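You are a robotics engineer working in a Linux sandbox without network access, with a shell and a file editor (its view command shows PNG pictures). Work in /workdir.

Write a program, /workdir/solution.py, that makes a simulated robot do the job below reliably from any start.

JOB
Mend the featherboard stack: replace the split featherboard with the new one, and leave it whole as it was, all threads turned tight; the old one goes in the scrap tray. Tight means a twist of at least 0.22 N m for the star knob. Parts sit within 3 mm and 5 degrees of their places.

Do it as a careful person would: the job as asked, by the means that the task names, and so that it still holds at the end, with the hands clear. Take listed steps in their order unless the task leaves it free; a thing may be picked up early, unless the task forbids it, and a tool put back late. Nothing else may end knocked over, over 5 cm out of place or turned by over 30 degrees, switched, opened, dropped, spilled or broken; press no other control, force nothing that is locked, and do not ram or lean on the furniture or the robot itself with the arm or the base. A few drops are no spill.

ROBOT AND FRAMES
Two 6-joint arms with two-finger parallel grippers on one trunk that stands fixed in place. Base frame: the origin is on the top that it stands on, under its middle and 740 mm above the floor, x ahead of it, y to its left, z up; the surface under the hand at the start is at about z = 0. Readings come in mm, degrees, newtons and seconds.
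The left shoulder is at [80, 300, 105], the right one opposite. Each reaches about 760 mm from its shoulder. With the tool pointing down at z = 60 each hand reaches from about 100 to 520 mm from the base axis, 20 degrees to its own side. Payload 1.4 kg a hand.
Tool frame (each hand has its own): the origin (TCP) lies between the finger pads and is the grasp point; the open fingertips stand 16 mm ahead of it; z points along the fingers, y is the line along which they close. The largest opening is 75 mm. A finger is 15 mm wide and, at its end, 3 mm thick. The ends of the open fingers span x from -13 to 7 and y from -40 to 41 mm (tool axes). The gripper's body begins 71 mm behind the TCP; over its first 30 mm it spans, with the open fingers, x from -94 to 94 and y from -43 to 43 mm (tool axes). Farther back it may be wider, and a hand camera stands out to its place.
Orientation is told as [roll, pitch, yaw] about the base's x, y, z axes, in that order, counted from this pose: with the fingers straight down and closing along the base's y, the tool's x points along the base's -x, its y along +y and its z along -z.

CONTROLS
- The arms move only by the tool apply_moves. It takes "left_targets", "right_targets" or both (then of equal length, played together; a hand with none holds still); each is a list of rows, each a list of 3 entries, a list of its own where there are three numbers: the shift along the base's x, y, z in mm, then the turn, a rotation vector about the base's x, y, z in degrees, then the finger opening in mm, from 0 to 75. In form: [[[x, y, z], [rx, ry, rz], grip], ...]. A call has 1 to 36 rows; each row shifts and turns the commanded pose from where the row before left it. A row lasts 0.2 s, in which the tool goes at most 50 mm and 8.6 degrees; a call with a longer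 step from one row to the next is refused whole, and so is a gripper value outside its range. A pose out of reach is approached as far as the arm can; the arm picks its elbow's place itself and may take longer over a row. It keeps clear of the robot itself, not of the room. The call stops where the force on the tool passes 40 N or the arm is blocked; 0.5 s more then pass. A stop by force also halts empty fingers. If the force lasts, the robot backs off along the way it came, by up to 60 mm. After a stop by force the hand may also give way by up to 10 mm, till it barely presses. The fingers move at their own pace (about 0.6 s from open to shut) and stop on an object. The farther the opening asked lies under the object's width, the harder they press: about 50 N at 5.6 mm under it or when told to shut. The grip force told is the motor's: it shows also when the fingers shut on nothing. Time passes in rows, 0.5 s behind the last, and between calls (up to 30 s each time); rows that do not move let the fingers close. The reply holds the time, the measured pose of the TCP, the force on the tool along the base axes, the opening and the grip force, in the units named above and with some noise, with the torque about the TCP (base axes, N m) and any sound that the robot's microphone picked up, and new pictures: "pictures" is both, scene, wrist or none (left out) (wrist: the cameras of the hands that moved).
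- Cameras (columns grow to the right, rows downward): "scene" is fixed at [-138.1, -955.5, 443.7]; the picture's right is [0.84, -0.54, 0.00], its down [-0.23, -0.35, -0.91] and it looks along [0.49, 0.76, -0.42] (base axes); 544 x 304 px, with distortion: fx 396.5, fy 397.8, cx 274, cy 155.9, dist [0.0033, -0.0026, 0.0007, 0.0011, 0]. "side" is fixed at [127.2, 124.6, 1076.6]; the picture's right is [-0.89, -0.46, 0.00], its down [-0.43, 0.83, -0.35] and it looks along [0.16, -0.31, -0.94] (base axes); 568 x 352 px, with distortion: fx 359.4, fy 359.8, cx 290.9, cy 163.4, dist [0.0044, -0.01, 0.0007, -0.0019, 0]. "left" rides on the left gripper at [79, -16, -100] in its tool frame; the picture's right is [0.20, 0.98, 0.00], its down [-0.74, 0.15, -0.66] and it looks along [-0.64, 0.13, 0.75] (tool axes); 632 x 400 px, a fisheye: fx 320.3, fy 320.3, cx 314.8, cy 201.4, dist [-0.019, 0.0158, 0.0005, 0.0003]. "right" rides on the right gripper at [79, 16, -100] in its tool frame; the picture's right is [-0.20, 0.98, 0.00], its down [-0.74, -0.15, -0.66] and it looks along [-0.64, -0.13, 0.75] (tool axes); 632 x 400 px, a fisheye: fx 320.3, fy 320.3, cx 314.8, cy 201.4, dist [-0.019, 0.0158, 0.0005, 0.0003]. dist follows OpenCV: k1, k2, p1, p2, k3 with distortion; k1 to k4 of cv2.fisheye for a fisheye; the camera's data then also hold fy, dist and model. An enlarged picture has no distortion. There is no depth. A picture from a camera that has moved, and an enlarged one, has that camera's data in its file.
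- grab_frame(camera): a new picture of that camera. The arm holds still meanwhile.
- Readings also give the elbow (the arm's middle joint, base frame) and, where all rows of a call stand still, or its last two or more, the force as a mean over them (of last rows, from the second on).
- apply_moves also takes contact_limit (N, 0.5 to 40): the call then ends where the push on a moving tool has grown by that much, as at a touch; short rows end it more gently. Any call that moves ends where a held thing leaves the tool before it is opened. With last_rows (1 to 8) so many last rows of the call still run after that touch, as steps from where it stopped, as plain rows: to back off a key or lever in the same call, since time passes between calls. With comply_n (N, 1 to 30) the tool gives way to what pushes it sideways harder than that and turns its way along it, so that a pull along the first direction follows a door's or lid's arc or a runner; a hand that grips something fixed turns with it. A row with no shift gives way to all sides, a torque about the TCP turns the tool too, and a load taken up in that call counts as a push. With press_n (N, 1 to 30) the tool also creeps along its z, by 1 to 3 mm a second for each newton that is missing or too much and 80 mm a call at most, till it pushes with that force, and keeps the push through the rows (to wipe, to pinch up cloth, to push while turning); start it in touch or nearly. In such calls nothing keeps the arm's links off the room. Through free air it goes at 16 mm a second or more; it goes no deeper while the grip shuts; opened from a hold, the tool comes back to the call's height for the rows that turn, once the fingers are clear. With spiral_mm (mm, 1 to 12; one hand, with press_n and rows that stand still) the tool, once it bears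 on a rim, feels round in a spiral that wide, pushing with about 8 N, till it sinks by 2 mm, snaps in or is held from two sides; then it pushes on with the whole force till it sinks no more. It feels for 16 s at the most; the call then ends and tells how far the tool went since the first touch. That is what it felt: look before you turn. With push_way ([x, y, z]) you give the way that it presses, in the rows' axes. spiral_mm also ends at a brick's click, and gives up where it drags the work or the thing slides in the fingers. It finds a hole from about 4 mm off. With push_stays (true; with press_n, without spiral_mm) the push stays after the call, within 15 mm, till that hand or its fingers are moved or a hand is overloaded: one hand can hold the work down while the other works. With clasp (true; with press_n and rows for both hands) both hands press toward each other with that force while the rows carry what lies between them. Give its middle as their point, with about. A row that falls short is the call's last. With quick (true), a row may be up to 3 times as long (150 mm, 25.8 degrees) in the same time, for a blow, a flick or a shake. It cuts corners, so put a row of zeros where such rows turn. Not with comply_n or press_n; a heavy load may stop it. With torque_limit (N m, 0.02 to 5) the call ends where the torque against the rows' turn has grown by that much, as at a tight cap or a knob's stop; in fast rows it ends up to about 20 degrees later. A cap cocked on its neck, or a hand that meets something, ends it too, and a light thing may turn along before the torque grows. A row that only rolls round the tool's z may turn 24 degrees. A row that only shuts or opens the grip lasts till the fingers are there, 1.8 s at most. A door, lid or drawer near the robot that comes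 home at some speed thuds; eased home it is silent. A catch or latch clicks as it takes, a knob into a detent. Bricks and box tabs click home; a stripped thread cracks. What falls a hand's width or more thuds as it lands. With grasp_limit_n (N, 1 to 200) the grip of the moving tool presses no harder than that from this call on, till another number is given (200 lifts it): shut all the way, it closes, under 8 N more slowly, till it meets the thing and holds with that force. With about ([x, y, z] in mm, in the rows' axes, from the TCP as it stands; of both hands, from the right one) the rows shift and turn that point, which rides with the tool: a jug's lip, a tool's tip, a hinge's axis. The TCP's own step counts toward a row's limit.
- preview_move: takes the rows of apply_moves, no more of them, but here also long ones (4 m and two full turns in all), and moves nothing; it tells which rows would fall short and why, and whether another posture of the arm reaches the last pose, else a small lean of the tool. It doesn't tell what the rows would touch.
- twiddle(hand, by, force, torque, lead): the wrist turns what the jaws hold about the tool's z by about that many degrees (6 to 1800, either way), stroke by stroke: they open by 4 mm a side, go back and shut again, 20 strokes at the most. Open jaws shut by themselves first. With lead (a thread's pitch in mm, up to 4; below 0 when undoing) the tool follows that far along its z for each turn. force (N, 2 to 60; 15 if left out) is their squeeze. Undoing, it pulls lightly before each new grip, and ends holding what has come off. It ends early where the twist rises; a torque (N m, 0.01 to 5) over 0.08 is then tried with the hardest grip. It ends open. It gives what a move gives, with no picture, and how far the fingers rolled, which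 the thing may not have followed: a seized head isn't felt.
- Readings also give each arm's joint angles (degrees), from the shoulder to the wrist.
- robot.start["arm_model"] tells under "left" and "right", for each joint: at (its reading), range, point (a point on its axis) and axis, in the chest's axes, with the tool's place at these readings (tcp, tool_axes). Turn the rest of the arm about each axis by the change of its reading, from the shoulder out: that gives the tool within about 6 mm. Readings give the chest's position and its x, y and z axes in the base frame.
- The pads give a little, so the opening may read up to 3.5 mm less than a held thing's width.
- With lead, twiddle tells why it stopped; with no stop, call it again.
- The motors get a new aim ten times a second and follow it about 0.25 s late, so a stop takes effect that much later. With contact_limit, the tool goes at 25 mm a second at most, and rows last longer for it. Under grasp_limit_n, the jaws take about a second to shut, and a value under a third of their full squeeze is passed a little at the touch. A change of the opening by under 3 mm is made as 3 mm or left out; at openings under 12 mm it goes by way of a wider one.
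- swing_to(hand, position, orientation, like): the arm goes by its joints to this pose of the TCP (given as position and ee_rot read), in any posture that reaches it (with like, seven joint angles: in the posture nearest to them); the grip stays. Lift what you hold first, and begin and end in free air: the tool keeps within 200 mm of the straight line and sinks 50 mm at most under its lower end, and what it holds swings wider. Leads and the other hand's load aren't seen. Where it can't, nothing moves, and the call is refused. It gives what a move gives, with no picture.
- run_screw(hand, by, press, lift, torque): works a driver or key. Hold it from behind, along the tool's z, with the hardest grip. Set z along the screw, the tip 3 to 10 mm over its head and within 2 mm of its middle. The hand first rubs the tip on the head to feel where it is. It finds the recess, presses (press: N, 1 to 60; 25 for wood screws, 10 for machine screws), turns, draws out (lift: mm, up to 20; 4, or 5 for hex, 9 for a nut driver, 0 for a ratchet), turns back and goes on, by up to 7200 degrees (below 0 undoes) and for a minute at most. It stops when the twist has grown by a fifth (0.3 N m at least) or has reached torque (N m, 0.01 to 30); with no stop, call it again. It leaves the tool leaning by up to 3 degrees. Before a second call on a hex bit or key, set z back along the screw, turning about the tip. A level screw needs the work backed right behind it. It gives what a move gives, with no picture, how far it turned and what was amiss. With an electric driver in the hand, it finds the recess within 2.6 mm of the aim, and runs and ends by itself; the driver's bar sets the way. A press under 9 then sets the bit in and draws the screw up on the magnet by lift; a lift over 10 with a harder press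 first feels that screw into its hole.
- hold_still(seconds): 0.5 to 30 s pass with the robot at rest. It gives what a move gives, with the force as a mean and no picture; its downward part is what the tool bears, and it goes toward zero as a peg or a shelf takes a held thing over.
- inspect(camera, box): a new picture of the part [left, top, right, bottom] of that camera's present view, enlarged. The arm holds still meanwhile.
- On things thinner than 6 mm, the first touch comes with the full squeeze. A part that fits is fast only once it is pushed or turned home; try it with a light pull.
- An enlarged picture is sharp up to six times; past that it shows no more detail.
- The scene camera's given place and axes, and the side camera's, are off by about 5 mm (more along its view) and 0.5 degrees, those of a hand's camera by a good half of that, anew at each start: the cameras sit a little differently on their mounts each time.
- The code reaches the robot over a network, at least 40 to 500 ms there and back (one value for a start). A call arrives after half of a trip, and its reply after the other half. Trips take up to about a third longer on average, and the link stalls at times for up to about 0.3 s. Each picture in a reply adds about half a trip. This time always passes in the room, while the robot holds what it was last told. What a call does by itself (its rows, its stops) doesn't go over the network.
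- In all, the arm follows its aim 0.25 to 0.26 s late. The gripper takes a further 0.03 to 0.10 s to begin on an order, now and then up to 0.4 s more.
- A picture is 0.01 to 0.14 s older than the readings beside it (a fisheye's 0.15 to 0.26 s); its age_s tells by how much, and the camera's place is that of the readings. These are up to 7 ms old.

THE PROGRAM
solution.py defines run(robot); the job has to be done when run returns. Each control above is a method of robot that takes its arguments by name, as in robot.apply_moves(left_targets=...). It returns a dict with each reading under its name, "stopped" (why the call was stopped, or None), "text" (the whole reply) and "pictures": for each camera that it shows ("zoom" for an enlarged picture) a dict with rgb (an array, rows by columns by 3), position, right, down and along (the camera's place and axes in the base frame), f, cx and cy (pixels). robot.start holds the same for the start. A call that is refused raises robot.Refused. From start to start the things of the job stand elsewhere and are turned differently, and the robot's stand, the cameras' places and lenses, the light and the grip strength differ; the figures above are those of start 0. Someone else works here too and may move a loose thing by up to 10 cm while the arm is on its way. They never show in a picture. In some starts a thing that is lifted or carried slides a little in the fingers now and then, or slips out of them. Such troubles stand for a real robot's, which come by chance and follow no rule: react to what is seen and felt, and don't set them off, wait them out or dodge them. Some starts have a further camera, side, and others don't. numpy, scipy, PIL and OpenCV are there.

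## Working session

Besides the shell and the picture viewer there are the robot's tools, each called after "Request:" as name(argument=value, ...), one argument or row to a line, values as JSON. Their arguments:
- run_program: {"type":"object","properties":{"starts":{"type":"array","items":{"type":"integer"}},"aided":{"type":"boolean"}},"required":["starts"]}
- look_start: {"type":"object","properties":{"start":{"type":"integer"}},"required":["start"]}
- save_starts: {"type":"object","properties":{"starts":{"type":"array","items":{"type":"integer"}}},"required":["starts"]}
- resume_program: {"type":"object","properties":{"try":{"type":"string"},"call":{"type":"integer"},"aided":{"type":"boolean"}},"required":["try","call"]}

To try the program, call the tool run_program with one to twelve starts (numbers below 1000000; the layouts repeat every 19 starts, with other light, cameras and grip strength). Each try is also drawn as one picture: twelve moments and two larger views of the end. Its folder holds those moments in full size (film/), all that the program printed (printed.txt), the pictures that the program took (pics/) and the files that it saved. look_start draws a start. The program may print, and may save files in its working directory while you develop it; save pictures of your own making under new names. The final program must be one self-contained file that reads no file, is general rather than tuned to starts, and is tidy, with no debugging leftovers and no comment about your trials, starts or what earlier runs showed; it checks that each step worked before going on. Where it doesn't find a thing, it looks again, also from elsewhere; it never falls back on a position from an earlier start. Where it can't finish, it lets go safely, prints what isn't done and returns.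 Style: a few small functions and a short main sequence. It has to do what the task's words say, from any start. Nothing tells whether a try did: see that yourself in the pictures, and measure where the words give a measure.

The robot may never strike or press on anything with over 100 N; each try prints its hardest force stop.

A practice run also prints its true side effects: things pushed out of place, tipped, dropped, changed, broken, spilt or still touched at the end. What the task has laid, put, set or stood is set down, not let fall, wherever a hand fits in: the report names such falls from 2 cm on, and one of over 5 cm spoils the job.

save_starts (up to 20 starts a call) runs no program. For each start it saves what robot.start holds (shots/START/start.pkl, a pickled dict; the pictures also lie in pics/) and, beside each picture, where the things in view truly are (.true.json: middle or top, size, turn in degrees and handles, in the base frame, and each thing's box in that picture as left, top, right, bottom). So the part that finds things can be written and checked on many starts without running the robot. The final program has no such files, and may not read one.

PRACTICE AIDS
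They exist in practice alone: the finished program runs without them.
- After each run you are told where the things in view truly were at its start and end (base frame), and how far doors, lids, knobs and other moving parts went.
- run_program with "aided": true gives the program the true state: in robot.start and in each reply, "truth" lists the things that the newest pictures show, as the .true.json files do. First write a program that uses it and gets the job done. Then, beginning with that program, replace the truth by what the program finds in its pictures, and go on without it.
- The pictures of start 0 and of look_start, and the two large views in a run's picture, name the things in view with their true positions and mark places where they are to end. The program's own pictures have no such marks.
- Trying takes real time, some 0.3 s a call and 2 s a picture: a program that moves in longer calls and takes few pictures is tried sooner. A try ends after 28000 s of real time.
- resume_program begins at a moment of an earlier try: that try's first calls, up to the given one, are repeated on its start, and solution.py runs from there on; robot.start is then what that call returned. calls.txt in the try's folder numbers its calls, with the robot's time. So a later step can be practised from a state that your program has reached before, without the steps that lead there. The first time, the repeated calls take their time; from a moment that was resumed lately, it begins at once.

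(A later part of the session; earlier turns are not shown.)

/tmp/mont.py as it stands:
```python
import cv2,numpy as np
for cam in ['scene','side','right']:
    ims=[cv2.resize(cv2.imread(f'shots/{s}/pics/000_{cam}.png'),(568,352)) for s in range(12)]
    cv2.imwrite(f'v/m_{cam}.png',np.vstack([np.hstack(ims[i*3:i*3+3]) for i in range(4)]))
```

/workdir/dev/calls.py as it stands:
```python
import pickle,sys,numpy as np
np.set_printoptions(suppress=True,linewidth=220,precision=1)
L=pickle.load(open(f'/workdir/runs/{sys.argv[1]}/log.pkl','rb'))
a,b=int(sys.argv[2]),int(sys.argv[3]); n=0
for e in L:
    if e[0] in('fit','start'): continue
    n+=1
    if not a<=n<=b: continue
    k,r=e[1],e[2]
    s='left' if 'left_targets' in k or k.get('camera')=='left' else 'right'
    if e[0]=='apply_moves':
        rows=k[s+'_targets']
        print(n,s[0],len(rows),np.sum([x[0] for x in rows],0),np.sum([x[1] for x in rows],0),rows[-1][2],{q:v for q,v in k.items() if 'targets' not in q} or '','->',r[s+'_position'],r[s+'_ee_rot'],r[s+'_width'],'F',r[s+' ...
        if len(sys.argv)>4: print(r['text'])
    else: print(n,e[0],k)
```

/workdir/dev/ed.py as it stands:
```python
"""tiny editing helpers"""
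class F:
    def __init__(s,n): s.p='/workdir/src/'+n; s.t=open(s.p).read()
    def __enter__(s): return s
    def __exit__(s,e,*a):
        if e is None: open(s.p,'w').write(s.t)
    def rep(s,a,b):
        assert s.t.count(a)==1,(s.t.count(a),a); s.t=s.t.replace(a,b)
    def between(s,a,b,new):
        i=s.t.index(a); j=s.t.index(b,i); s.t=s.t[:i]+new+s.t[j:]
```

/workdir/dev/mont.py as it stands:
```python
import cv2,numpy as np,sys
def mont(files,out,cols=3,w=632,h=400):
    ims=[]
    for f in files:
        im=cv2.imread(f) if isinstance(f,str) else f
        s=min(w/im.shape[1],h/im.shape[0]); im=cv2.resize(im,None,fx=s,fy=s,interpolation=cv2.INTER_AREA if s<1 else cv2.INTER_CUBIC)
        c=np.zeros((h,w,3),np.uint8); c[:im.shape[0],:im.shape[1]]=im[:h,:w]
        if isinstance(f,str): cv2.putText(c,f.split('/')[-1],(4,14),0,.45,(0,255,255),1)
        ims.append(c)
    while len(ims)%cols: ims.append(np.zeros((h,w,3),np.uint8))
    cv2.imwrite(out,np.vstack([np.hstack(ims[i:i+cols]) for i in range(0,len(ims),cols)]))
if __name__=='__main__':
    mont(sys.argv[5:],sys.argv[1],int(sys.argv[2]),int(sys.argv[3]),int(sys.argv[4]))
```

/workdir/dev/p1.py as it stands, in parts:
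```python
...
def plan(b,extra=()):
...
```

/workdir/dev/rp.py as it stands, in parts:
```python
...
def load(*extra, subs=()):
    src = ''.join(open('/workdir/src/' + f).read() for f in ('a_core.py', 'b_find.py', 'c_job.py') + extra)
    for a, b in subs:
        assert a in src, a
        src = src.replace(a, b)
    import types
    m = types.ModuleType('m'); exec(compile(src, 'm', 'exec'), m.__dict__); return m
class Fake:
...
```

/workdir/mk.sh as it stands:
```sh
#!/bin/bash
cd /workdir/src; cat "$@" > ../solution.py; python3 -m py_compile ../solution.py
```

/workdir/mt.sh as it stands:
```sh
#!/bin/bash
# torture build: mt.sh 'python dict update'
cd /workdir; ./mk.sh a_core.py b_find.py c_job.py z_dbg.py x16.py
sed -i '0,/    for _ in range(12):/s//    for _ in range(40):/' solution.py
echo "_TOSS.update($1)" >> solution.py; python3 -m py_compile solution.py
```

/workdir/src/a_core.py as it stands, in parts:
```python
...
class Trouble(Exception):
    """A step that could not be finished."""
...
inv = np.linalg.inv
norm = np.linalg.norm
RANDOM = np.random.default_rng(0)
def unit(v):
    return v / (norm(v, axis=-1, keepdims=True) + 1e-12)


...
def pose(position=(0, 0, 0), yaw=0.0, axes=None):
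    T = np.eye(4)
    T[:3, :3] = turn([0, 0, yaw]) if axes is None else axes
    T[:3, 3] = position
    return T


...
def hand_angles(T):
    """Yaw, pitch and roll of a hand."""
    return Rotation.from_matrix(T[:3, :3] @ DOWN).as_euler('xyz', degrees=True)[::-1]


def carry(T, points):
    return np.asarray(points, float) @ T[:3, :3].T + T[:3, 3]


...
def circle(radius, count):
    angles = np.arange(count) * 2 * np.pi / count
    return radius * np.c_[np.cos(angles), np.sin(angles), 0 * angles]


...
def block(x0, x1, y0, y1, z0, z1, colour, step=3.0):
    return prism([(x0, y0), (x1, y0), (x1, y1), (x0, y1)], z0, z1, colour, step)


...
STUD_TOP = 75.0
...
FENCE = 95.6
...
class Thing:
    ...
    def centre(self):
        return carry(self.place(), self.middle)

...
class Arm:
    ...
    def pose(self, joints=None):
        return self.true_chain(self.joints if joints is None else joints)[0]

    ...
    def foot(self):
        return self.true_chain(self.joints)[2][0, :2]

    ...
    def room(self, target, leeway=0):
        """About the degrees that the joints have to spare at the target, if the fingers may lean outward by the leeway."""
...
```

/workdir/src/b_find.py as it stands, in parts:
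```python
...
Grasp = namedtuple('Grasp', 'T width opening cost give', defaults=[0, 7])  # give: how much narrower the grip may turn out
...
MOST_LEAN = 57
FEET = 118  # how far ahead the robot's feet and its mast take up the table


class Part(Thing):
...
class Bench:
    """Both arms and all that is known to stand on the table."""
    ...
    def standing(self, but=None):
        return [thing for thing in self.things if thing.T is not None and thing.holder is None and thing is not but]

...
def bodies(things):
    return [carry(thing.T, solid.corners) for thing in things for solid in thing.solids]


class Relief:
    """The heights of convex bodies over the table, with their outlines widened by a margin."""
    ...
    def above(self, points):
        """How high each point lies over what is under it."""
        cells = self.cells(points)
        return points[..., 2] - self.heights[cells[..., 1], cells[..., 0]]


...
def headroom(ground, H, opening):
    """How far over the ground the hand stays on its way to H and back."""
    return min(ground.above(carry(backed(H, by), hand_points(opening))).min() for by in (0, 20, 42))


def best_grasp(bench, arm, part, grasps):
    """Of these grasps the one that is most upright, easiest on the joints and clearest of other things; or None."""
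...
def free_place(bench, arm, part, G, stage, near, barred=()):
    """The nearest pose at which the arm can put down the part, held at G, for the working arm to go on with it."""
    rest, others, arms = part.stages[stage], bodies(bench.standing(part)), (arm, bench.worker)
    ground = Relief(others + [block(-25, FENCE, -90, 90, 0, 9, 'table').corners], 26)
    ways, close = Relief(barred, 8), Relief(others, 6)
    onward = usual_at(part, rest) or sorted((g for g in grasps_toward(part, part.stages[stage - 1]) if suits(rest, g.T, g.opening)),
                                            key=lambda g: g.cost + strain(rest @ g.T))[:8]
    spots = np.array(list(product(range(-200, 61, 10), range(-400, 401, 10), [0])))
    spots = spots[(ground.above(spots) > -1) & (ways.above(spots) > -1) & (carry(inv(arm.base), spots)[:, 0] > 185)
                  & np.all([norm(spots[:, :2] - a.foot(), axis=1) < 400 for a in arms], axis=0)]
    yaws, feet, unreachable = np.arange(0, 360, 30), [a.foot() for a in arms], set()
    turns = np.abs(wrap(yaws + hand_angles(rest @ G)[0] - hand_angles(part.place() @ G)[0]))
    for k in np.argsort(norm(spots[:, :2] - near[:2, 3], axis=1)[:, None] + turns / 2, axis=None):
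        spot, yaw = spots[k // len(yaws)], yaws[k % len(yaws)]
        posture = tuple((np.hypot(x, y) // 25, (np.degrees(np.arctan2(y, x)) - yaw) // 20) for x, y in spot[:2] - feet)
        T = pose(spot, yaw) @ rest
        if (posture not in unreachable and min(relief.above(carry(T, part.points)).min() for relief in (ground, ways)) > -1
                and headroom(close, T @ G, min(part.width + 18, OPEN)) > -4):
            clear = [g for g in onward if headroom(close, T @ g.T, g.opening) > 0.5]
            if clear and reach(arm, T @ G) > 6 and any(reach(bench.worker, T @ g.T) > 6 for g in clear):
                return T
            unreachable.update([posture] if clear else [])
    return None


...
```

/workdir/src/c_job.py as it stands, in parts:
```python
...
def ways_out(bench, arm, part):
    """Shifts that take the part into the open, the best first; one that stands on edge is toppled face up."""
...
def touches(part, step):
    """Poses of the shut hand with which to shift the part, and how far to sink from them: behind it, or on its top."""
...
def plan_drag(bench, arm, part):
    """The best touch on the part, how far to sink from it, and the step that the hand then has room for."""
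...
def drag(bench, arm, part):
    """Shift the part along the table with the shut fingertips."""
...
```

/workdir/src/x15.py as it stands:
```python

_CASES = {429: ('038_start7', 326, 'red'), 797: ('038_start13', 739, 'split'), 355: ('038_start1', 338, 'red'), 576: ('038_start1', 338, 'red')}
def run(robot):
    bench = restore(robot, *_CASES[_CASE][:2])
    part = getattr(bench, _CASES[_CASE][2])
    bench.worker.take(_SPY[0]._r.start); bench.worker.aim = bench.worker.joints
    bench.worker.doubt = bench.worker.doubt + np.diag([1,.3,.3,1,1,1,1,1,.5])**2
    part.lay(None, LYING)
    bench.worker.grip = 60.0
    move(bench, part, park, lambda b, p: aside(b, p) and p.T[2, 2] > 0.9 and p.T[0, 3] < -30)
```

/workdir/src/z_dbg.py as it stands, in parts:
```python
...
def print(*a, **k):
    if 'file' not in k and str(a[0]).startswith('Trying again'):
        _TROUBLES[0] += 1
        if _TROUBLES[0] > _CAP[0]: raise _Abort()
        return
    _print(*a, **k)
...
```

```bash
cd /workdir && sed -n 797p runs/038_start13/calls.txt; sed -n '355p;576p' runs/038_start1/calls.txt; ./mk.sh a_core.py b_find.py c_job.py x15.py z_dbg.py; echo "_CASE = 797" >> solution.py
```

```text
797 1442.1 s apply_moves
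355 669.0 s apply_moves
576 1152.7 s apply_moves
```

Request:
resume_program(
  try="038_start13",
  call=797,
  aided=true,
)

```text
start 13: the program ran to its end; ended at 1978 s after 265 calls; force stops 0; side effects: feather old is still touched; picture: runs/042_start13/film.png
truly, at the start (base frame, mm): new featherboard middle [211.0, -59.0, 7.0], turned 168.0 degrees; spacer block middle [350.0, -250.0, 29.0], turned -90.0 degrees; red featherboard middle [359.0, -250.0, 45.0], turned -90.0 degrees; clamp bar middle [350.0, -250.0, 56.0], turned -90.0 degrees; star knob middle [350.0, -210.0, 73.0], turned -90.0 degrees; star knob middle [350.0, -290.0, 73.0], turned -90.0 degrees; split featherboard middle [359.0, -250.0, 13.0], turned -90.0 degrees; scrap tray top [345.0, -540.0, 4.0], turned -90.0 degrees; scrap tray middle [345.0, -540.0, 16.0], turned -90.0 degrees; leaflet middle [693.0, -254.0, 133.0], turned -91.0 degrees
truly, at the end (base frame, mm): new featherboard middle [211.0, -59.0, 7.0], turned 168.0 degrees; spacer block middle [241.0, -371.0, 9.0], turned 0.0 degrees; red featherboard middle [352.0, -52.0, 7.0], turned 120.0 degrees; clamp bar middle [199.0, -509.0, 4.0], turned -150.0 degrees; star knob middle [221.0, -260.0, 13.0], turned 60.0 degrees; star knob middle [376.0, -425.0, 15.0], turned 66.0 degrees; split featherboard middle [207.0, -620.0, 47.0], turned 60.0 degrees; scrap tray top [345.0, -541.0, 4.0], turned -90.0 degrees; scrap tray middle [345.0, -541.0, 16.0], turned -90.0 degrees
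ABORTED
```

```bash
cd /workdir && python3 dev/lg.py 042_start13 0 400 | grep -v "> regrasp" | cut -c1-150 | head -90
```

```text
< find mid (57 52 7) tilt 180 TRUE (57 173 7 yaw -2 tilt 180) c9 L4 (1 fails)
> drag split (66 52 14 180 0 178) c9 L4
< find mid (63 -45 7) tilt 180 TRUE (63 76 7 yaw -2 tilt 180) c20 L8
> drag split (72 -46 14 180 0 178) c20 L8
< find mid (62 -76 7) tilt 180 TRUE (62 45 7 yaw -2 tilt 180) c30 L12 (1 fails)
> drag split (71 -77 14 180 0 178) c30 L12
< find mid (64 -49 7) tilt 180 TRUE (64 72 7 yaw -2 tilt 180) c40 L16
> drag split (73 -50 14 180 0 178) c40 L16
< find mid (60 -20 7) tilt 180 TRUE (59 101 7 yaw -2 tilt 180) c51 L20
> drag split (68 -20 14 180 0 178) c51 L20
< find mid (55 -49 7) tilt 180 TRUE (55 72 7 yaw -2 tilt 180) c63 L24
< find mid (54 -49 7) tilt 180 TRUE (55 72 7 yaw -2 tilt 180) c72 L27
> drag split (64 -49 14 180 0 178) c72 L27
< find mid (54 -38 7) tilt 180 TRUE (55 84 7 yaw -2 tilt 180) c82 L31
> drag split (63 -38 14 180 0 178) c82 L31
< find mid (56 -56 7) tilt 180 TRUE (56 65 7 yaw -2 tilt 180) c92 L35
> drag split (65 -57 14 180 0 178) c92 L35
< find mid (60 -19 7) tilt 180 TRUE (61 102 7 yaw -2 tilt 180) c103 L39
> drag split (69 -19 14 180 0 178) c103 L39
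< find mid (65 -54 7) tilt 180 TRUE (65 67 7 yaw -1 tilt 180) c113 L43
> drag split (74 -54 14 180 0 178) c113 L43
< find mid (65 -38 7) tilt 180 TRUE (65 83 7 yaw -2 tilt 180) c123 L47
< find mid (65 -38 7) tilt 179 TRUE (65 83 7 yaw -2 tilt 180) c132 L50
> drag split (74 -38 14 180 -1 178) c132 L50
< find mid (49 -27 10) tilt 176 TRUE (49 94 11 yaw -23 tilt 176) c142 L54
> drag split (58 -31 17 -179 -4 157) c142 L54
< find mid (44 -48 10) tilt 174 TRUE (44 73 11 yaw -21 tilt 175) c152 L58
> pick split (53 -52 16 -179 -6 159) c152 L58
! pick: the split is not where it should be L61 (1 fails)
< find mid (44 -48 10) tilt 176 TRUE (44 73 11 yaw -21 tilt 175) c173 L64
> pick split (53 -51 16 -178 -4 158) c173 L64
> park split (51 -53 91 -178 -4 158) c183 L68
< set_down mid (-125 83 7) tilt 180 TRUE (-126 204 7 yaw 60 tilt 180) c190 L70
< find mid (-126 82 7) tilt 180 TRUE (-126 204 7 yaw 60 tilt 180) c196 L73
> pick split (-122 90 14 180 0 -120) c196 L73
> park split (-124 89 53 180 -1 -120) c206 L77
< set_down mid (-134 82 7) tilt 180 TRUE (-134 204 7 yaw 60 tilt 180) c213 L79
> pick split (-130 90 14 180 0 -120) c213 L79
> park split (-131 89 54 180 0 -120) c224 L83
< set_down mid (-125 292 7) tilt 180 TRUE (-123 413 7 yaw 60 tilt 180) c231 L85
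> pick split (-120 300 14 180 0 -120) c231 L85
> park split (-120 299 51 -180 -1 -120) c241 L89
< set_down mid (-141 -374 7) tilt 180 TRUE (-143 -252 7 yaw 150 tilt 180) c249 L91
> pick split (-149 -370 14 180 0 -30) c249 L91
> park split (-147 -368 52 -180 0 -30) c261 L95
> park split (-147 -367 54 -180 1 -30) c263 L96
> park split (-147 -366 54 -179 1 -30) c265 L97
ABORTED L97
```

```bash
cd /workdir && tail -22 runs/042_start13/dbg.txt | grep -v "  look" | cut -c1-200; python3 - <<'E'
import sys; sys.path.insert(0,'dev')
from ed import F
with F('c_job.py') as f:
    f.between("def ways_out(","def touches",'''def ways_out(bench, arm, part):
    """Shifts that take the part into the open, the best first; one that stands on edge is toppled face up."""
    def worth(step):
        firm, loose = ((relief.above(points + np.linspace(0.1, 1, 10)[:, None, None] * step) < -1.5).mean(1).max() for relief in obstacles)
        cramped = (around.above(points + step) < -1).mean() + 0.5 * (tried.above(points + step) < -1).mean()
        off_reach = max(abs(norm((part.centre() + step)[:2] - arm.foot()) - 280) - 60, 0)
        across = unit(step) @ part.T[:3, 2] * (abs(part.T[2, 2]) < 0.6 and not isinstance(part, Knob))
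        toppling = 4 * abs(across) - across * isinstance(part, Board)
        return toppling - 15 * firm ** 0.5 - 2 * loose ** 0.5 - 4 * cramped - off_reach / 60 - norm(step) / 300 + RANDOM.normal(0, 0.1)

    others, points = bench.standing(part), carry(part.T, part.points)
    obstacles = [Relief(bodies(t for t in others if (t in bench.parts and t.loose()) == loose)) for loose in (False, True)]
    for relief in obstacles:
        relief.heights = minimum_filter(relief.heights, 7)  # what the part only grazes will guide it
    around, tried = Relief(bodies(others), 30), Relief(part.shunned, 10)
    return sorted(np.vstack([circle(length, 24) for length in (45, 75, 110, 150, 200)]), key=worth, reverse=True)


''')
E
sed -i 's/aside(b, p) and p.T\[2, 2\] > 0.9 and/aside(b, p) and (p.T[2, 2] > 0.9 or p is b.split) and/' src/x15.py; ./mk.sh a_core.py b_find.py c_job.py x15.py z_dbg.py; echo "_CASE = 797" >> solution.py
```

```text
> set_down split featherboard (-149.8 -370.2 38.0 179.7 -0.2 -29.6) c243 t1957.0
< set_down (-149.1 -369.5 14.0 180.0 0.0 -30.1) mid (-141.4 -374.1 7.0) tilt 180 TRUE (-143 -252 7 yaw 150 tilt 180) c249
> pick split featherboard (-149.1 -369.5 14.0 180.0 0.0 -30.1) c249 t1963.1
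> park split featherboard (-147.3 -368.0 51.5 -179.7 0.5 -30.1) c261 t1975.1
! park: there is no room on the table for the split featherboard
> recover split featherboard (-147.3 -368.0 51.5 -179.7 0.5 -30.1) c261 t1975.1
> park split featherboard (-146.9 -367.2 54.0 -179.6 0.6 -30.0) c263 t1976.6
! park: there is no room on the table for the split featherboard
! recover: there is no room on the table for the split featherboard
> recover split featherboard (-146.9 -367.2 54.0 -179.6 0.6 -30.0) c263 t1976.6
> park split featherboard (-146.8 -366.1 54.1 -179.4 0.8 -30.0) c265 t1978.1
! park: there is no room on the table for the split featherboard
! recover: there is no room on the table for the split featherboard
ABORTED
```

Request:
resume_program(
  try="038_start13",
  call=797,
  aided=true,
)

```text
start 13: the program ran to its end; ended at 2265 s after 328 calls; force stops 0; side effects: feather old was dropped, not set down; picture: runs/043_start13/film.png
truly, at the start (base frame, mm): new featherboard middle [211.0, -59.0, 7.0], turned 168.0 degrees; spacer block middle [350.0, -250.0, 29.0], turned -90.0 degrees; red featherboard middle [359.0, -250.0, 45.0], turned -90.0 degrees; clamp bar middle [350.0, -250.0, 56.0], turned -90.0 degrees; star knob middle [350.0, -210.0, 73.0], turned -90.0 degrees; star knob middle [350.0, -290.0, 73.0], turned -90.0 degrees; split featherboard middle [359.0, -250.0, 13.0], turned -90.0 degrees; scrap tray top [345.0, -540.0, 4.0], turned -90.0 degrees; scrap tray middle [345.0, -540.0, 16.0], turned -90.0 degrees; leaflet middle [693.0, -254.0, 133.0], turned -91.0 degrees
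truly, at the end (base frame, mm): new featherboard middle [211.0, -59.0, 7.0], turned 168.0 degrees; spacer block middle [241.0, -371.0, 9.0], turned 0.0 degrees; red featherboard middle [352.0, -52.0, 7.0], turned 120.0 degrees; clamp bar middle [199.0, -509.0, 4.0], turned -150.0 degrees; star knob middle [221.0, -260.0, 13.0], turned 60.0 degrees; star knob middle [376.0, -425.0, 15.0], turned 66.0 degrees; split featherboard middle [414.0, -286.0, 7.0], turned -97.0 degrees; scrap tray top [345.0, -541.0, 4.0], turned -90.0 degrees; scrap tray middle [345.0, -541.0, 16.0], turned -90.0 degrees; leaflet middle [693.0, -254.0, 133.0], turned -91.0 degrees
ABORTED
```

```bash
cd /workdir && python3 dev/lg.py 043_start13 0 400 | grep -v "> regrasp\|> drag" | cut -c1-150 | head -14; python3 dev/calls.py 043_start13 1 62 | grep -v "grab\|inspect" | grep " 0.0  ->\| 40.0  ->" | awk '$3>=13 || /0\.0  ->/' | grep -v "^[0-9]* r [0-9]* .* 40.0  ->.* 4[0-9].[0-9] F" | cut -c1-190 | head -40;  python3 dev/mont.py v/m.png 3 520 330 runs/043_start13/look003.jpg runs/043_start13/look004.jpg runs/043_start13/look007.jpg runs/043_start13/look009.jpg runs/043_start13/look011.jpg runs/043_start13/look013.jpg
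```

```text
< find mid (57 52 7) tilt 180 TRUE (57 173 7 yaw -2 tilt 180) c9 L4 (1 fails)
< find mid (64 -47 7) tilt 180 TRUE (64 74 7 yaw -2 tilt 180) c19 L8
< find mid (62 -80 7) tilt 180 TRUE (63 41 7 yaw -2 tilt 180) c29 L12 (1 fails)
< find mid (63 -55 7) tilt 180 TRUE (63 66 7 yaw -1 tilt 180) c39 L16
< find mid (65 -38 7) tilt 180 TRUE (65 83 7 yaw -2 tilt 180) c49 L20 (1 fails)
< find mid (63 -62 7) tilt 180 TRUE (63 59 7 yaw -2 tilt 180) c60 L24 (1 fails)
< find mid (63 -62 7) tilt 180 TRUE (63 59 7 yaw -2 tilt 180) c69 L27
< find mid (64 -37 7) tilt 179 TRUE (64 84 7 yaw -3 tilt 180) c80 L31
< find mid (57 -33 7) tilt 179 TRUE (58 88 7 yaw -10 tilt 180) c90 L35
< find mid (-139 192 7) tilt 0 TRUE (-139 312 7 yaw -102 tilt 0) c96 L38
< find mid (56 -57 7) tilt 180 TRUE (56 64 7 yaw -8 tilt 180) c106 L42
< find mid (60 -34 7) tilt 179 TRUE (60 87 7 yaw -8 tilt 180) c116 L46
< find mid (58 -53 7) tilt 180 TRUE (58 68 7 yaw -8 tilt 180) c127 L50
< find mid (58 -53 7) tilt 180 TRUE (58 68 7 yaw -8 tilt 180) c136 L53
10 r 13 [  0.5 -30.8 -40.8] [-0.  -1.6 63.6] 0.0  -> [405.1, -197.6, 59.3] [-0.1, -1.6, 77.4] 0.0 F [0.1, -0.4, -0.4] Tz -0.01 1469.7 
12 r 3 [ -0.2   1.  -20.5] [0.1 0.1 0.5] 0.0  -> [404.8, -197.4, 38.2] [0.3, -1.8, 77.9] 0.0 F [-0.6, 0.3, 0.1] Tz 0.0 1471.1 
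20 r 15 [ -8.2   0.2 -41. ] [-0.9 -1.7 79.6] 0.0  -> [413.0, -298.9, 59.0] [-0.7, -1.8, 77.6] 0.0 F [-0.1, 1.0, 1.0] Tz 0.01 1496.4 
22 r 3 [  0.4   1.7 -20.4] [-0.   0.3  0.5] 0.0  -> [413.0, -297.2, 38.0] [-0.3, -1.5, 78.0] 0.0 F [0.8, 0.1, 0.8] Tz -0.01 1497.8 
30 r 16 [ -5.2 -29.1 -41.4] [-1.1 -2.  85.3] 0.0  -> [410.9, -330.2, 57.9] [-0.9, -1.4, 77.3] 0.0 F [-0.5, -0.1, 1.0] Tz 0.01 1522.1 
32 r 3 [  0.7   0.4 -19.8] [0.1 0.2 0.5] 0.0  -> [411.5, -330.0, 37.8] [-0.4, -1.3, 77.7] 0.0 F [-0.7, 0.1, 0.4] Tz 0.01 1523.6 
40 r 18 [ -9.1   1.  -39.1] [ -1.3  -2.4 101. ] 0.0  -> [412.0, -308.2, 57.9] [-1.2, -1.0, 97.1] 0.0 F [-1.0, 0.8, 0.0] Tz 0.04 1548.3 
42 r 3 [  0.4   0.1 -20.5] [0.2 0.4 0.6] 0.0  -> [411.0, -307.7, 37.1] [-0.7, -1.0, 97.4] 0.0 F [0.7, -0.1, -0.5] Tz 0.02 1549.9 
50 r 13 [ -9.5  27.3 -40.9] [-0.5 -1.2 63. ] 0.0  -> [414.3, -290.2, 58.6] [-1.1, -1.4, 97.4] 0.0 F [0.3, 0.1, -0.9] Tz 0.0 1573.4 
52 r 3 [ -0.3   2.1 -17.9] [0.  0.  0.4] 0.0  -> [413.4, -289.5, 39.5] [-0.6, -1.5, 97.7] 0.0 F [0.9, -0.8, -0.3] Tz 0.01 1575.0 
53 r 2 [ 0.   0.9 -0.1] [-0.  -0.1  0.1] 0.0  -> [413.1, -288.2, 38.2] [-0.6, -1.5, 98.0] 0.0 F [0.5, -0.5, -0.8] Tz 0.03 1576.0 
```

View /workdir/v/m.png

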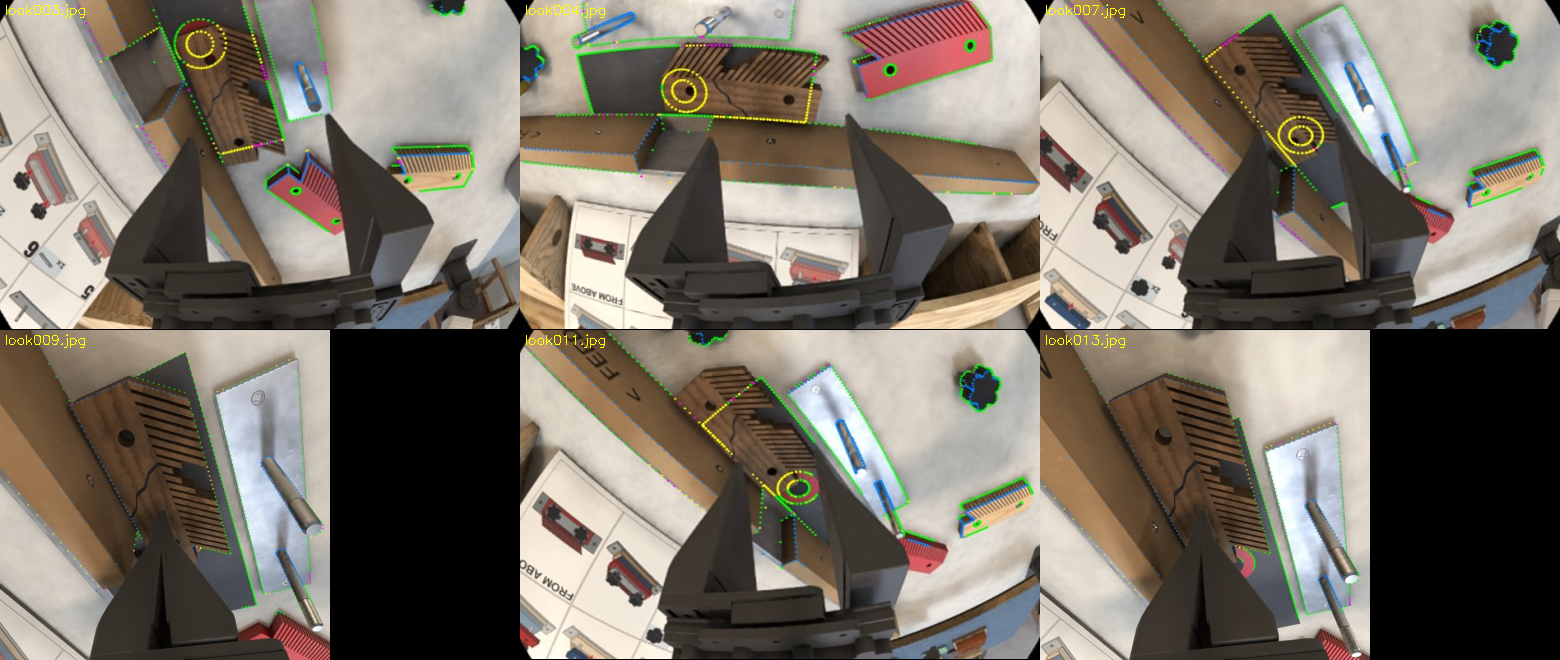

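```bash
cd /workdir && python3 - <<'E'
import sys; sys.path.insert(0,'dev')
from ed import F
with F('c_job.py') as f:
    f.between("def plan_drag(","def drag(",'''def plan_drag(bench, arm, part):
    """The best touch on the part, how far to sink from it, and the step that the hand then has room for."""
    def free(H, step):
        way = [pose(share * step) @ H for share in np.linspace(1, 0, 6)]
        return all(headroom(ground, T, 0) > 0.5 for T in way) and arm.room(way[0]) > 2

    ground = Relief(bodies(bench.standing(part)), 1)
    for step in ways_out(bench, arm, part)[:25]:
        for hands, sink in touches(part, step):
            touch = best_grasp(bench, arm, part, [Grasp(inv(part.T) @ H, 0, 0) for H in hands if free(H, step)])
            if touch:
                return touch.T, sink, pose(step)
    raise Trouble(f'the {part.name} is out of reach')


''')
E
./mk.sh a_core.py b_find.py c_job.py x15.py z_dbg.py; echo "_CASE = 797; _CAP[0]=2" >> solution.py
```

```text
(no output)
```

Request:
resume_program(
  try="038_start13",
  call=797,
  aided=true,
)

```text
start 13: the program ran to its end; ended at 1909 s after 186 calls; force stops 0; side effects: feather old was dropped, not set down; picture: runs/044_start13/film.png
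truly, at the start (base frame, mm): new featherboard middle [211.0, -59.0, 7.0], turned 168.0 degrees; spacer block middle [350.0, -250.0, 29.0], turned -90.0 degrees; red featherboard middle [359.0, -250.0, 45.0], turned -90.0 degrees; clamp bar middle [350.0, -250.0, 56.0], turned -90.0 degrees; star knob middle [350.0, -210.0, 73.0], turned -90.0 degrees; star knob middle [350.0, -290.0, 73.0], turned -90.0 degrees; split featherboard middle [359.0, -250.0, 13.0], turned -90.0 degrees; scrap tray top [345.0, -540.0, 4.0], turned -90.0 degrees; scrap tray middle [345.0, -540.0, 16.0], turned -90.0 degrees; leaflet middle [693.0, -254.0, 133.0], turned -91.0 degrees
truly, at the end (base frame, mm): new featherboard middle [211.0, -59.0, 7.0], turned 168.0 degrees; spacer block middle [241.0, -371.0, 9.0], turned 0.0 degrees; red featherboard middle [352.0, -52.0, 7.0], turned 120.0 degrees; clamp bar middle [199.0, -509.0, 4.0], turned -150.0 degrees; star knob middle [221.0, -260.0, 13.0], turned 60.0 degrees; star knob middle [376.0, -425.0, 15.0], turned 66.0 degrees; split featherboard middle [406.0, -322.0, 7.0], turned -100.0 degrees; scrap tray top [345.0, -541.0, 4.0], turned -90.0 degrees; scrap tray middle [345.0, -541.0, 16.0], turned -90.0 degrees; leaflet middle [693.0, -254.0, 133.0], turned -91.0 degrees
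ABORTED
```

```bash
cd /workdir && python3 dev/lg.py 044_start13 0 400 | grep -v "> regrasp\|> drag" | cut -c1-150 | head -14; cat dev/rp.py; cat > dev/d1.py <<'E'
import sys,time; sys.path.insert(0,'/workdir/dev')
from rp import *
import p1
from mont import mont
m=p1.m
np.set_printoptions(suppress=True,precision=1,linewidth=200)
run,n,name=sys.argv[1],int(sys.argv[2]),sys.argv[3]
L=pickle.load(open(f'/workdir/runs/{run}/log.pkl','rb'))
st=pickle.load(open(f'/workdir/runs/{run}/start.pkl','rb'))
b=m.Bench(Fake(st))
e=[e[1] for e in L if e[0]=='fit' and e[1]['n']==n][0]['post']
a=b.worker
for k in('error','mount','base','joints'): setattr(a,k,e[k])
a.aim=a.joints
for t,(T,sl,h) in zip(b.things,e['things']):
    t.T=T; t.slack=next((s for s in (m.LYING,m.SEATED,m.FIXED,m.ABOUT_LEVEL,m.THREADED) if np.array_equal(s,sl)),sl)
p=getattr(b,name)
print(p.T[:3,3])
W=m.ways_out(b,a,p)
print(np.array(W[:12])[:,:2].T)
t=time.time(); G,sink,step=m.plan_drag(b,a,p); print(step[:3,3],sink,m.hand_angles(p.T@G),time.time()-t)
cv2.imwrite('v/a.png',p1.plan(b,[(p,step@p.T)]))
E
python3 dev/d1.py 044_start13 5 split
```

```text
< find mid (57 52 7) tilt 180 TRUE (57 173 7 yaw -2 tilt 180) c9 L4 (1 fails)
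< find mid (63 -48 7) tilt 180 TRUE (63 73 7 yaw -2 tilt 180) c21 L8
< find mid (58 -33 7) tilt 179 TRUE (58 88 7 yaw -10 tilt 180) c31 L12 (1 fails)
< find mid (56 -55 7) tilt 180 TRUE (56 67 7 yaw -9 tilt 180) c42 L16
< find mid (58 -33 7) tilt 180 TRUE (58 88 7 yaw -10 tilt 180) c52 L20 (1 fails)
< find mid (59 -60 7) tilt 180 TRUE (59 61 7 yaw -10 tilt 180) c63 L24
< find mid (59 -60 7) tilt 180 TRUE (59 61 7 yaw -10 tilt 180) c72 L27
< find mid (55 -79 7) tilt 180 TRUE (55 43 7 yaw -10 tilt 180) c83 L31
< find mid (55 -59 7) tilt 180 TRUE (56 62 7 yaw -10 tilt 180) c93 L35
< find mid (63 -33 8) tilt 179 TRUE (62 87 7 yaw -11 tilt 180) c103 L39
< find mid (59 -71 7) tilt 180 TRUE (59 51 7 yaw -8 tilt 180) c113 L43 (1 fails)
< find mid (59 -33 7) tilt 180 TRUE (59 88 7 yaw -12 tilt 180) c125 L47 (1 fails)
< find mid (59 -33 7) tilt 179 TRUE (59 88 7 yaw -12 tilt 180) c132 L50
< find mid (57 -51 7) tilt 180 TRUE (57 70 7 yaw -10 tilt 180) c143 L54
"""offline replay helpers"""
import pickle, sys, numpy as np, cv2, copy
def load(*extra, subs=()):
    src = ''.join(open('/workdir/src/' + f).read() for f in ('a_core.py', 'b_find.py', 'c_job.py') + extra)
    for a, b in subs:
        assert a in src, a
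        src = src.replace(a, b)
    import types
    m = types.ModuleType('m'); exec(compile(src, 'm', 'exec'), m.__dict__); return m
class Fake:
    def __init__(s, start): s.start = start
def looks(m, run):
    log = pickle.load(open(f'/workdir/runs/{run}/log.pkl', 'rb'))
    start = pickle.load(open(f'/workdir/runs/{run}/start.pkl', 'rb'))
    pics = {}
    for e in log:
        if len(e) == 3 and e[0] != 'start':
            for p in e[2].get('pictures', {}).values(): pics[p['call']] = p
    bench = m.Bench(Fake(start))
    for e in log:
        if e[0] == 'fit':
            yield bench, e[1], m.View(pics[e[1]['pic']])
def put(m, bench, st):
    arms = {a.side: a for a in (bench.worker, bench.helper)}
    arm = arms[st['side']]
    for k in ('error', 'doubt', 'mount', 'base', 'joints'): setattr(arm, k, st[k].copy())
    arm.width = st['width']
    for t, (T, slack, side) in zip(bench.things, st['things']):
        t.T, t.slack, t.holder = None if T is None else T.copy(), slack, side and arms[side]
    return arm
def draw(m, arm, view, things, screens):
    e = m.Edges(view, arm.camera(), things, screens)
    im = np.ascontiguousarray(view.image[..., ::-1]).astype(np.uint8)
    if len(e.P):
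        r, v = e.offsets(3)
        for i, u in enumerate(e.pixel):
            c = (255, 128, 0) if e.crease[i] else (0, 255, 0) if v[i] > .35 and abs(r[i]) < 1.6 else (255, 0, 255) if v[i] > .35 else (0, 255, 255)
            cv2.circle(im, tuple(np.int32(u * 16)), 11, c, -1, cv2.LINE_AA, 4)
    return im
[65.6 51.7 14. ]
[[  -0.    -0.    -0.     0.    -0.     0.     0.     0.     0.   -11.6  -11.6   11.6]
 [-110.   -75.   -45.    45.  -150.    75.   110.   150.   200.    43.5  -43.5  -43.5]]
[  -0. -110.    0.] 12 [80.  0.  0.] 0.33699512481689453
```

View /workdir/v/a.png

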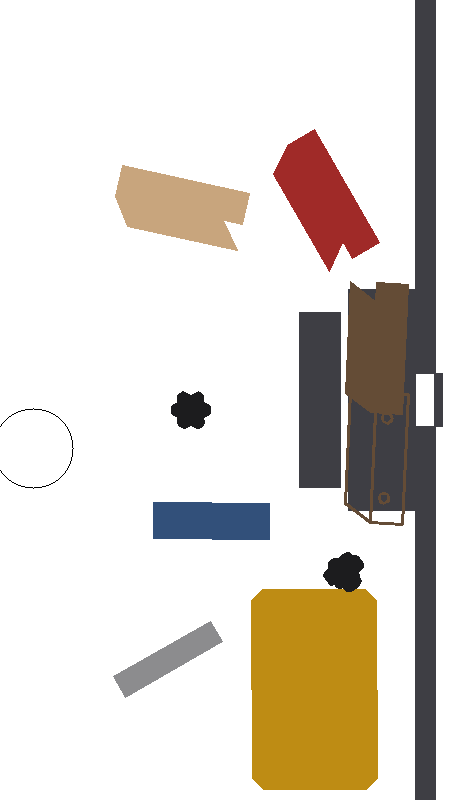

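```bash
cd /workdir && python3 - <<'E'
import sys; sys.path.insert(0,'dev')
from ed import F
with F('c_job.py') as f:
    f.rep("cramped = (around.above(points + step) < -1).mean() + 0.5 * (tried.above(points + step) < -1).mean()","cramped = sum((relief.above(points + step) < -1).mean() for relief in poor_places)")
    f.rep("    around, tried = Relief(bodies(others), 30), Relief(part.shunned, 10)\n","    poor_places = Relief(bodies(others), 30), Relief([STATION_AREA]), Relief(part.shunned)\n")
with F('b_find.py') as f:
    f.rep("Relief(others + [block(-25, FENCE, -90, 90, 0, 9, 'table').corners], 26)","Relief(others + [STATION_AREA], 26)")
    f.rep("FEET = 118  # how far ahead the robot's feet and its mast take up the table\n","FEET = 118  # how far ahead the robot's feet and its mast take up the table\nSTATION_AREA = block(-25, FENCE, -90, 90, 0, STUD_TOP, 'table').corners  # the stack and the channel behind it\n")
E
for n in 5 9 13; do python3 dev/d1.py 044_start13 $n split; done; python3 dev/d1.py 041_start7 5 red;  python3 dev/d1.py 041_start7 13 red; ./mk.sh a_core.py b_find.py c_job.py x15.py z_dbg.py; echo "_CASE = 797; _CAP[0]=2" >> solution.py
```

```text
[65.6 51.7 14. ]
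[[   0.    -0.     0.     0.     0.    -0.     0.    -0.    -0.   -28.5  -38.8  -51.8]
 [ 110.  -110.   150.    45.    75.  -150.   200.   -75.   -45.   106.3  144.9  193.2]]
[  0. 110.   0.] 12 [80.  0.  0.] 0.3279538154602051
[ 71.8 -48.4  14. ]
[[ -11.6   -0.    -0.     0.     0.     0.     0.     0.   -11.6   -0.   -19.4  -22.5]
 [ -43.5  -45.   -75.   200.   110.   150.    75.    45.    43.5 -110.   -72.4  -39. ]]
[-11.6 -43.5   0. ] 12 [80.  0.  0.] 0.35855627059936523
[ 66.7 -35.2  14.6]
[[  -0.     0.    -0.     0.     0.   -11.6    0.     0.   -19.4   -0.   -22.5  -37.5]
 [ -45.   200.   -75.   150.   110.   -43.5   75.    45.   -72.4 -110.   -39.   -65. ]]
[ -0. -45.   0.] 3 [80.  0.  0.] 0.40623927116394043
[ 54.9 -45.8  22.6]
[[   0.    -0.     0.    -0.     0.   -75.   -38.8  -28.5   -0.     0.     0.   -55. ]
 [ 200.   -75.   150.   -45.   110.  -129.9 -144.9 -106.3 -110.    45.    75.   -95.3]]
[  0. 200.   0.] 12 [60.  0.  0.] 0.7683250904083252
[54.6 52.9 22.9]
[[   0.     0.  -100.     0.   -51.8  -28.5  -38.8    0.   -75.    -0.     0.   -55. ]
 [ 110.   150.   173.2  200.   193.2  106.3  144.9   75.   129.9 -200.    45.    95.3]]
[  0. 110.   0.] 3 [-80.   0.   0.] 0.37813782691955566
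```

Request:
resume_program(
  try="038_start13",
  call=797,
  aided=true,
)

```text
start 13: the program ran to its end; ended at 1604 s after 80 calls; force stops 0; side effects: none; picture: runs/045_start13/film.png
truly, at the start (base frame, mm): new featherboard middle [211.0, -59.0, 7.0], turned 168.0 degrees; spacer block middle [350.0, -250.0, 29.0], turned -90.0 degrees; red featherboard middle [359.0, -250.0, 45.0], turned -90.0 degrees; clamp bar middle [350.0, -250.0, 56.0], turned -90.0 degrees; star knob middle [350.0, -210.0, 73.0], turned -90.0 degrees; star knob middle [350.0, -290.0, 73.0], turned -90.0 degrees; split featherboard middle [359.0, -250.0, 13.0], turned -90.0 degrees; scrap tray top [345.0, -540.0, 4.0], turned -90.0 degrees; scrap tray middle [345.0, -540.0, 16.0], turned -90.0 degrees; leaflet middle [693.0, -254.0, 133.0], turned -91.0 degrees
truly, at the end (base frame, mm): new featherboard middle [211.0, -59.0, 7.0], turned 168.0 degrees; spacer block middle [241.0, -371.0, 9.0], turned 0.0 degrees; red featherboard middle [272.0, 77.0, 7.0], turned 130.0 degrees; clamp bar middle [199.0, -509.0, 4.0], turned -150.0 degrees; star knob middle [221.0, -260.0, 13.0], turned 60.0 degrees; star knob middle [376.0, -425.0, 15.0], turned 66.0 degrees; split featherboard middle [225.0, -169.0, 7.0], turned -31.0 degrees; scrap tray top [345.0, -541.0, 4.0], turned -90.0 degrees; scrap tray middle [345.0, -541.0, 16.0], turned -90.0 degrees
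```

```bash
cd /workdir && ./mt.sh "N={'clamp bar':2,'red featherboard':4,'spacer':3,'split featherboard':2}, X=(-110,40), Y=(-120,130), PARTS=6, SEED=3, LEAN=50"
```

```text
(no output)
```

Request:
run_program(
  starts=[1,7,13,2,9,17],
  aided=true,
)

```text
start 1: the program ran to its end; ended at 1134 s after 625 calls; force stops 0; side effects: none; picture: runs/046_start1/film.png
truly, at the start (base frame, mm): new featherboard middle [259.0, -264.0, 7.0], turned 99.0 degrees; spacer block middle [350.0, -250.0, 29.0], turned -90.0 degrees; red featherboard middle [359.0, -250.0, 45.0], turned -90.0 degrees; clamp bar middle [350.0, -250.0, 56.0], turned -90.0 degrees; star knob middle [350.0, -210.0, 73.0], turned -90.0 degrees; star knob middle [350.0, -290.0, 73.0], turned -90.0 degrees; split featherboard middle [359.0, -250.0, 13.0], turned -90.0 degrees; scrap tray top [345.0, -540.0, 4.0], turned -90.0 degrees; scrap tray middle [345.0, -540.0, 16.0], turned -90.0 degrees; leaflet middle [703.0, -261.0, 133.0], turned -89.0 degrees
truly, at the end (base frame, mm): new featherboard middle [253.0, -263.0, 7.0], turned 99.0 degrees; spacer block middle [282.0, -110.0, 9.0], turned 0.0 degrees; red featherboard middle [310.0, 50.0, 7.0], turned 5.0 degrees; clamp bar middle [201.0, -400.0, 4.0], turned 30.0 degrees; star knob middle [210.0, -180.0, 13.0], turned 90.0 degrees; star knob middle [402.0, -406.0, 15.0], turned -145.0 degrees; split featherboard middle [194.0, -4.0, 7.0], turned 120.0 degrees; scrap tray top [345.0, -541.0, 4.0], turned -90.0 degrees
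The stack is mended and the split featherboard is in the scrap tray.

start 7: the program ran to its end; ended at 1862 s after 837 calls; force stops 0; side effects: none; picture: runs/046_start7/film.png
truly, at the start (base frame, mm): new featherboard middle [284.0, -52.0, 7.0], turned 171.0 degrees; spacer block middle [350.0, -250.0, 29.0], turned -90.0 degrees; red featherboard middle [359.0, -250.0, 45.0], turned -90.0 degrees; clamp bar middle [350.0, -250.0, 56.0], turned -90.0 degrees; star knob middle [350.0, -210.0, 73.0], turned -90.0 degrees; star knob middle [350.0, -290.0, 73.0], turned -90.0 degrees; split featherboard middle [359.0, -250.0, 13.0], turned -90.0 degrees; scrap tray top [345.0, -540.0, 4.0], turned -90.0 degrees; scrap tray middle [345.0, -540.0, 16.0], turned -90.0 degrees; leaflet middle [691.0, -283.0, 133.0], turned -92.0 degrees
truly, at the end (base frame, mm): new featherboard middle [242.0, -26.0, 7.0], turned 178.0 degrees; spacer block middle [221.0, -260.0, 9.0], turned 60.0 degrees; red featherboard middle [205.0, -404.0, 7.0], turned 30.0 degrees; clamp bar middle [168.0, -163.0, 4.0], turned -74.0 degrees; star knob middle [327.0, -6.0, 13.0], turned 114.0 degrees; star knob middle [390.0, -391.0, 13.0], turned 90.0 degrees; split featherboard middle [230.0, -540.0, 7.0], turned 90.0 degrees; scrap tray top [345.0, -540.0, 4.0], turned -90.0 degrees; scrap tray middle [345.0, -540.0, 16.0], turned -90.0 degrees
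The stack is mended and the split featherboard is in the scrap tray.

start 13: the program ran to its end; ended at 1053 s after 607 calls; force stops 0; side effects: none; picture: runs/046_start13/film.png
truly, at the start (base frame, mm): new featherboard middle [211.0, -59.0, 7.0], turned 168.0 degrees; spacer block middle [350.0, -250.0, 29.0], turned -90.0 degrees; red featherboard middle [359.0, -250.0, 45.0], turned -90.0 degrees; clamp bar middle [350.0, -250.0, 56.0], turned -90.0 degrees; star knob middle [350.0, -210.0, 73.0], turned -90.0 degrees; star knob middle [350.0, -290.0, 73.0], turned -90.0 degrees; split featherboard middle [359.0, -250.0, 13.0], turned -90.0 degrees; scrap tray top [345.0, -540.0, 4.0], turned -90.0 degrees; scrap tray middle [345.0, -540.0, 16.0], turned -90.0 degrees; leaflet middle [693.0, -254.0, 133.0], turned -91.0 degrees
truly, at the end (base frame, mm): new featherboard middle [211.0, -59.0, 7.0], turned 168.0 degrees; spacer block middle [240.0, -370.0, 9.0], turned 60.0 degrees; red featherboard middle [358.0, -57.0, 7.0], turned -60.0 degrees; clamp bar middle [201.0, -511.0, 4.0], turned -150.0 degrees; star knob middle [206.0, -256.0, 13.0], turned 64.0 degrees; star knob middle [380.0, -390.0, 13.0], turned 90.0 degrees; split featherboard middle [225.0, -172.0, 7.0], turned 150.0 degrees; scrap tray top [345.0, -540.0, 4.0], turned -90.0 degrees; scrap tray middle [345.0, -540.0, 16.0], turned -90.0 degrees
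The stack is mended and the split featherboard is in the scrap tray.

start 2: the program ran to its end; ended at 1911 s after 860 calls; force stops 0; side effects: none; picture: runs/046_start2/film.png
truly, at the start (base frame, mm): new featherboard middle [221.0, -143.0, 7.0], turned 63.0 degrees; spacer block middle [350.0, -200.0, 29.0], turned -90.0 degrees; red featherboard middle [359.0, -200.0, 45.0], turned -90.0 degrees; clamp bar middle [350.0, -200.0, 56.0], turned -90.0 degrees; star knob middle [350.0, -160.0, 73.0], turned -90.0 degrees; star knob middle [350.0, -240.0, 73.0], turned -90.0 degrees; split featherboard middle [359.0, -200.0, 13.0], turned -90.0 degrees; scrap tray top [345.0, -490.0, 4.0], turned -90.0 degrees; scrap tray middle [345.0, -490.0, 16.0], turned -90.0 degrees; leaflet middle [653.0, -214.0, 133.0], turned -92.0 degrees
truly, at the end (base frame, mm): new featherboard middle [215.0, -127.0, 7.0], turned 58.0 degrees; spacer block middle [200.0, -399.0, 9.0], turned 0.0 degrees; red featherboard middle [262.0, -289.0, 7.0], turned 91.0 degrees; clamp bar middle [257.0, 44.0, 4.0], turned 27.0 degrees; star knob middle [222.0, -51.0, 13.0], turned 60.0 degrees; star knob middle [403.0, -383.0, 15.0], turned 93.0 degrees; split featherboard middle [353.0, -31.0, 7.0], turned 0.0 degrees; scrap tray top [345.0, -497.0, 4.0], turned -95.0 degrees; leaflet middle [653.0, -214.0, 133.0], turned -92.0 degrees
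The stack is mended and the split featherboard is in the scrap tray.

start 9: the program ran to its end; ended at 1057 s after 580 calls; force stops 0; side effects: none; picture: runs/046_start9/film.png
truly, at the start (base frame, mm): new featherboard middle [278.0, -64.0, 7.0], turned 84.0 degrees; spacer block middle [350.0, -250.0, 29.0], turned -90.0 degrees; red featherboard middle [359.0, -250.0, 45.0], turned -90.0 degrees; clamp bar middle [350.0, -250.0, 56.0], turned -90.0 degrees; star knob middle [350.0, -210.0, 73.0], turned -90.0 degrees; star knob middle [350.0, -290.0, 73.0], turned -90.0 degrees; split featherboard middle [359.0, -250.0, 13.0], turned -90.0 degrees; scrap tray top [345.0, -540.0, 4.0], turned -90.0 degrees; scrap tray middle [345.0, -540.0, 16.0], turned -90.0 degrees; leaflet middle [678.0, -240.0, 133.0], turned -103.0 degrees
truly, at the end (base frame, mm): new featherboard middle [278.0, -64.0, 7.0], turned 84.0 degrees; spacer block middle [219.0, -339.0, 9.0], turned -120.0 degrees; red featherboard middle [371.0, -57.0, 7.0], turned 90.0 degrees; clamp bar middle [199.0, -129.0, 4.0], turned 121.0 degrees; star knob middle [261.0, -402.0, 13.0], turned 54.0 degrees; star knob middle [388.0, -415.0, 19.0], turned 18.0 degrees; split featherboard middle [190.0, -478.0, 7.0], turned 0.0 degrees; scrap tray top [345.0, -540.0, 4.0], turned -90.0 degrees; scrap tray middle [345.0, -540.0, 16.0], turned -90.0 degrees
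The stack is mended and the split featherboard is in the scrap tray.

start 17: the program ran to its end; ended at 1226 s after 674 calls; force stops 0; side effects: none; picture: runs/046_start17/film.png
truly, at the start (base frame, mm): new featherboard middle [274.0, 57.0, 7.0], turned -12.0 degrees; spacer block middle [350.0, -250.0, 29.0], turned -90.0 degrees; red featherboard middle [359.0, -250.0, 45.0], turned -90.0 degrees; clamp bar middle [350.0, -250.0, 56.0], turned -90.0 degrees; star knob middle [350.0, -210.0, 73.0], turned -90.0 degrees; star knob middle [350.0, -290.0, 73.0], turned -90.0 degrees; split featherboard middle [359.0, -250.0, 13.0], turned -90.0 degrees; scrap tray top [345.0, -540.0, 4.0], turned -90.0 degrees; leaflet middle [666.0, -265.0, 133.0], turned -98.0 degrees; scrap tray middle [345.0, -540.0, 16.0], turned -90.0 degrees
truly, at the end (base frame, mm): 
The stack is mended and the split featherboard is in the scrap tray.
```

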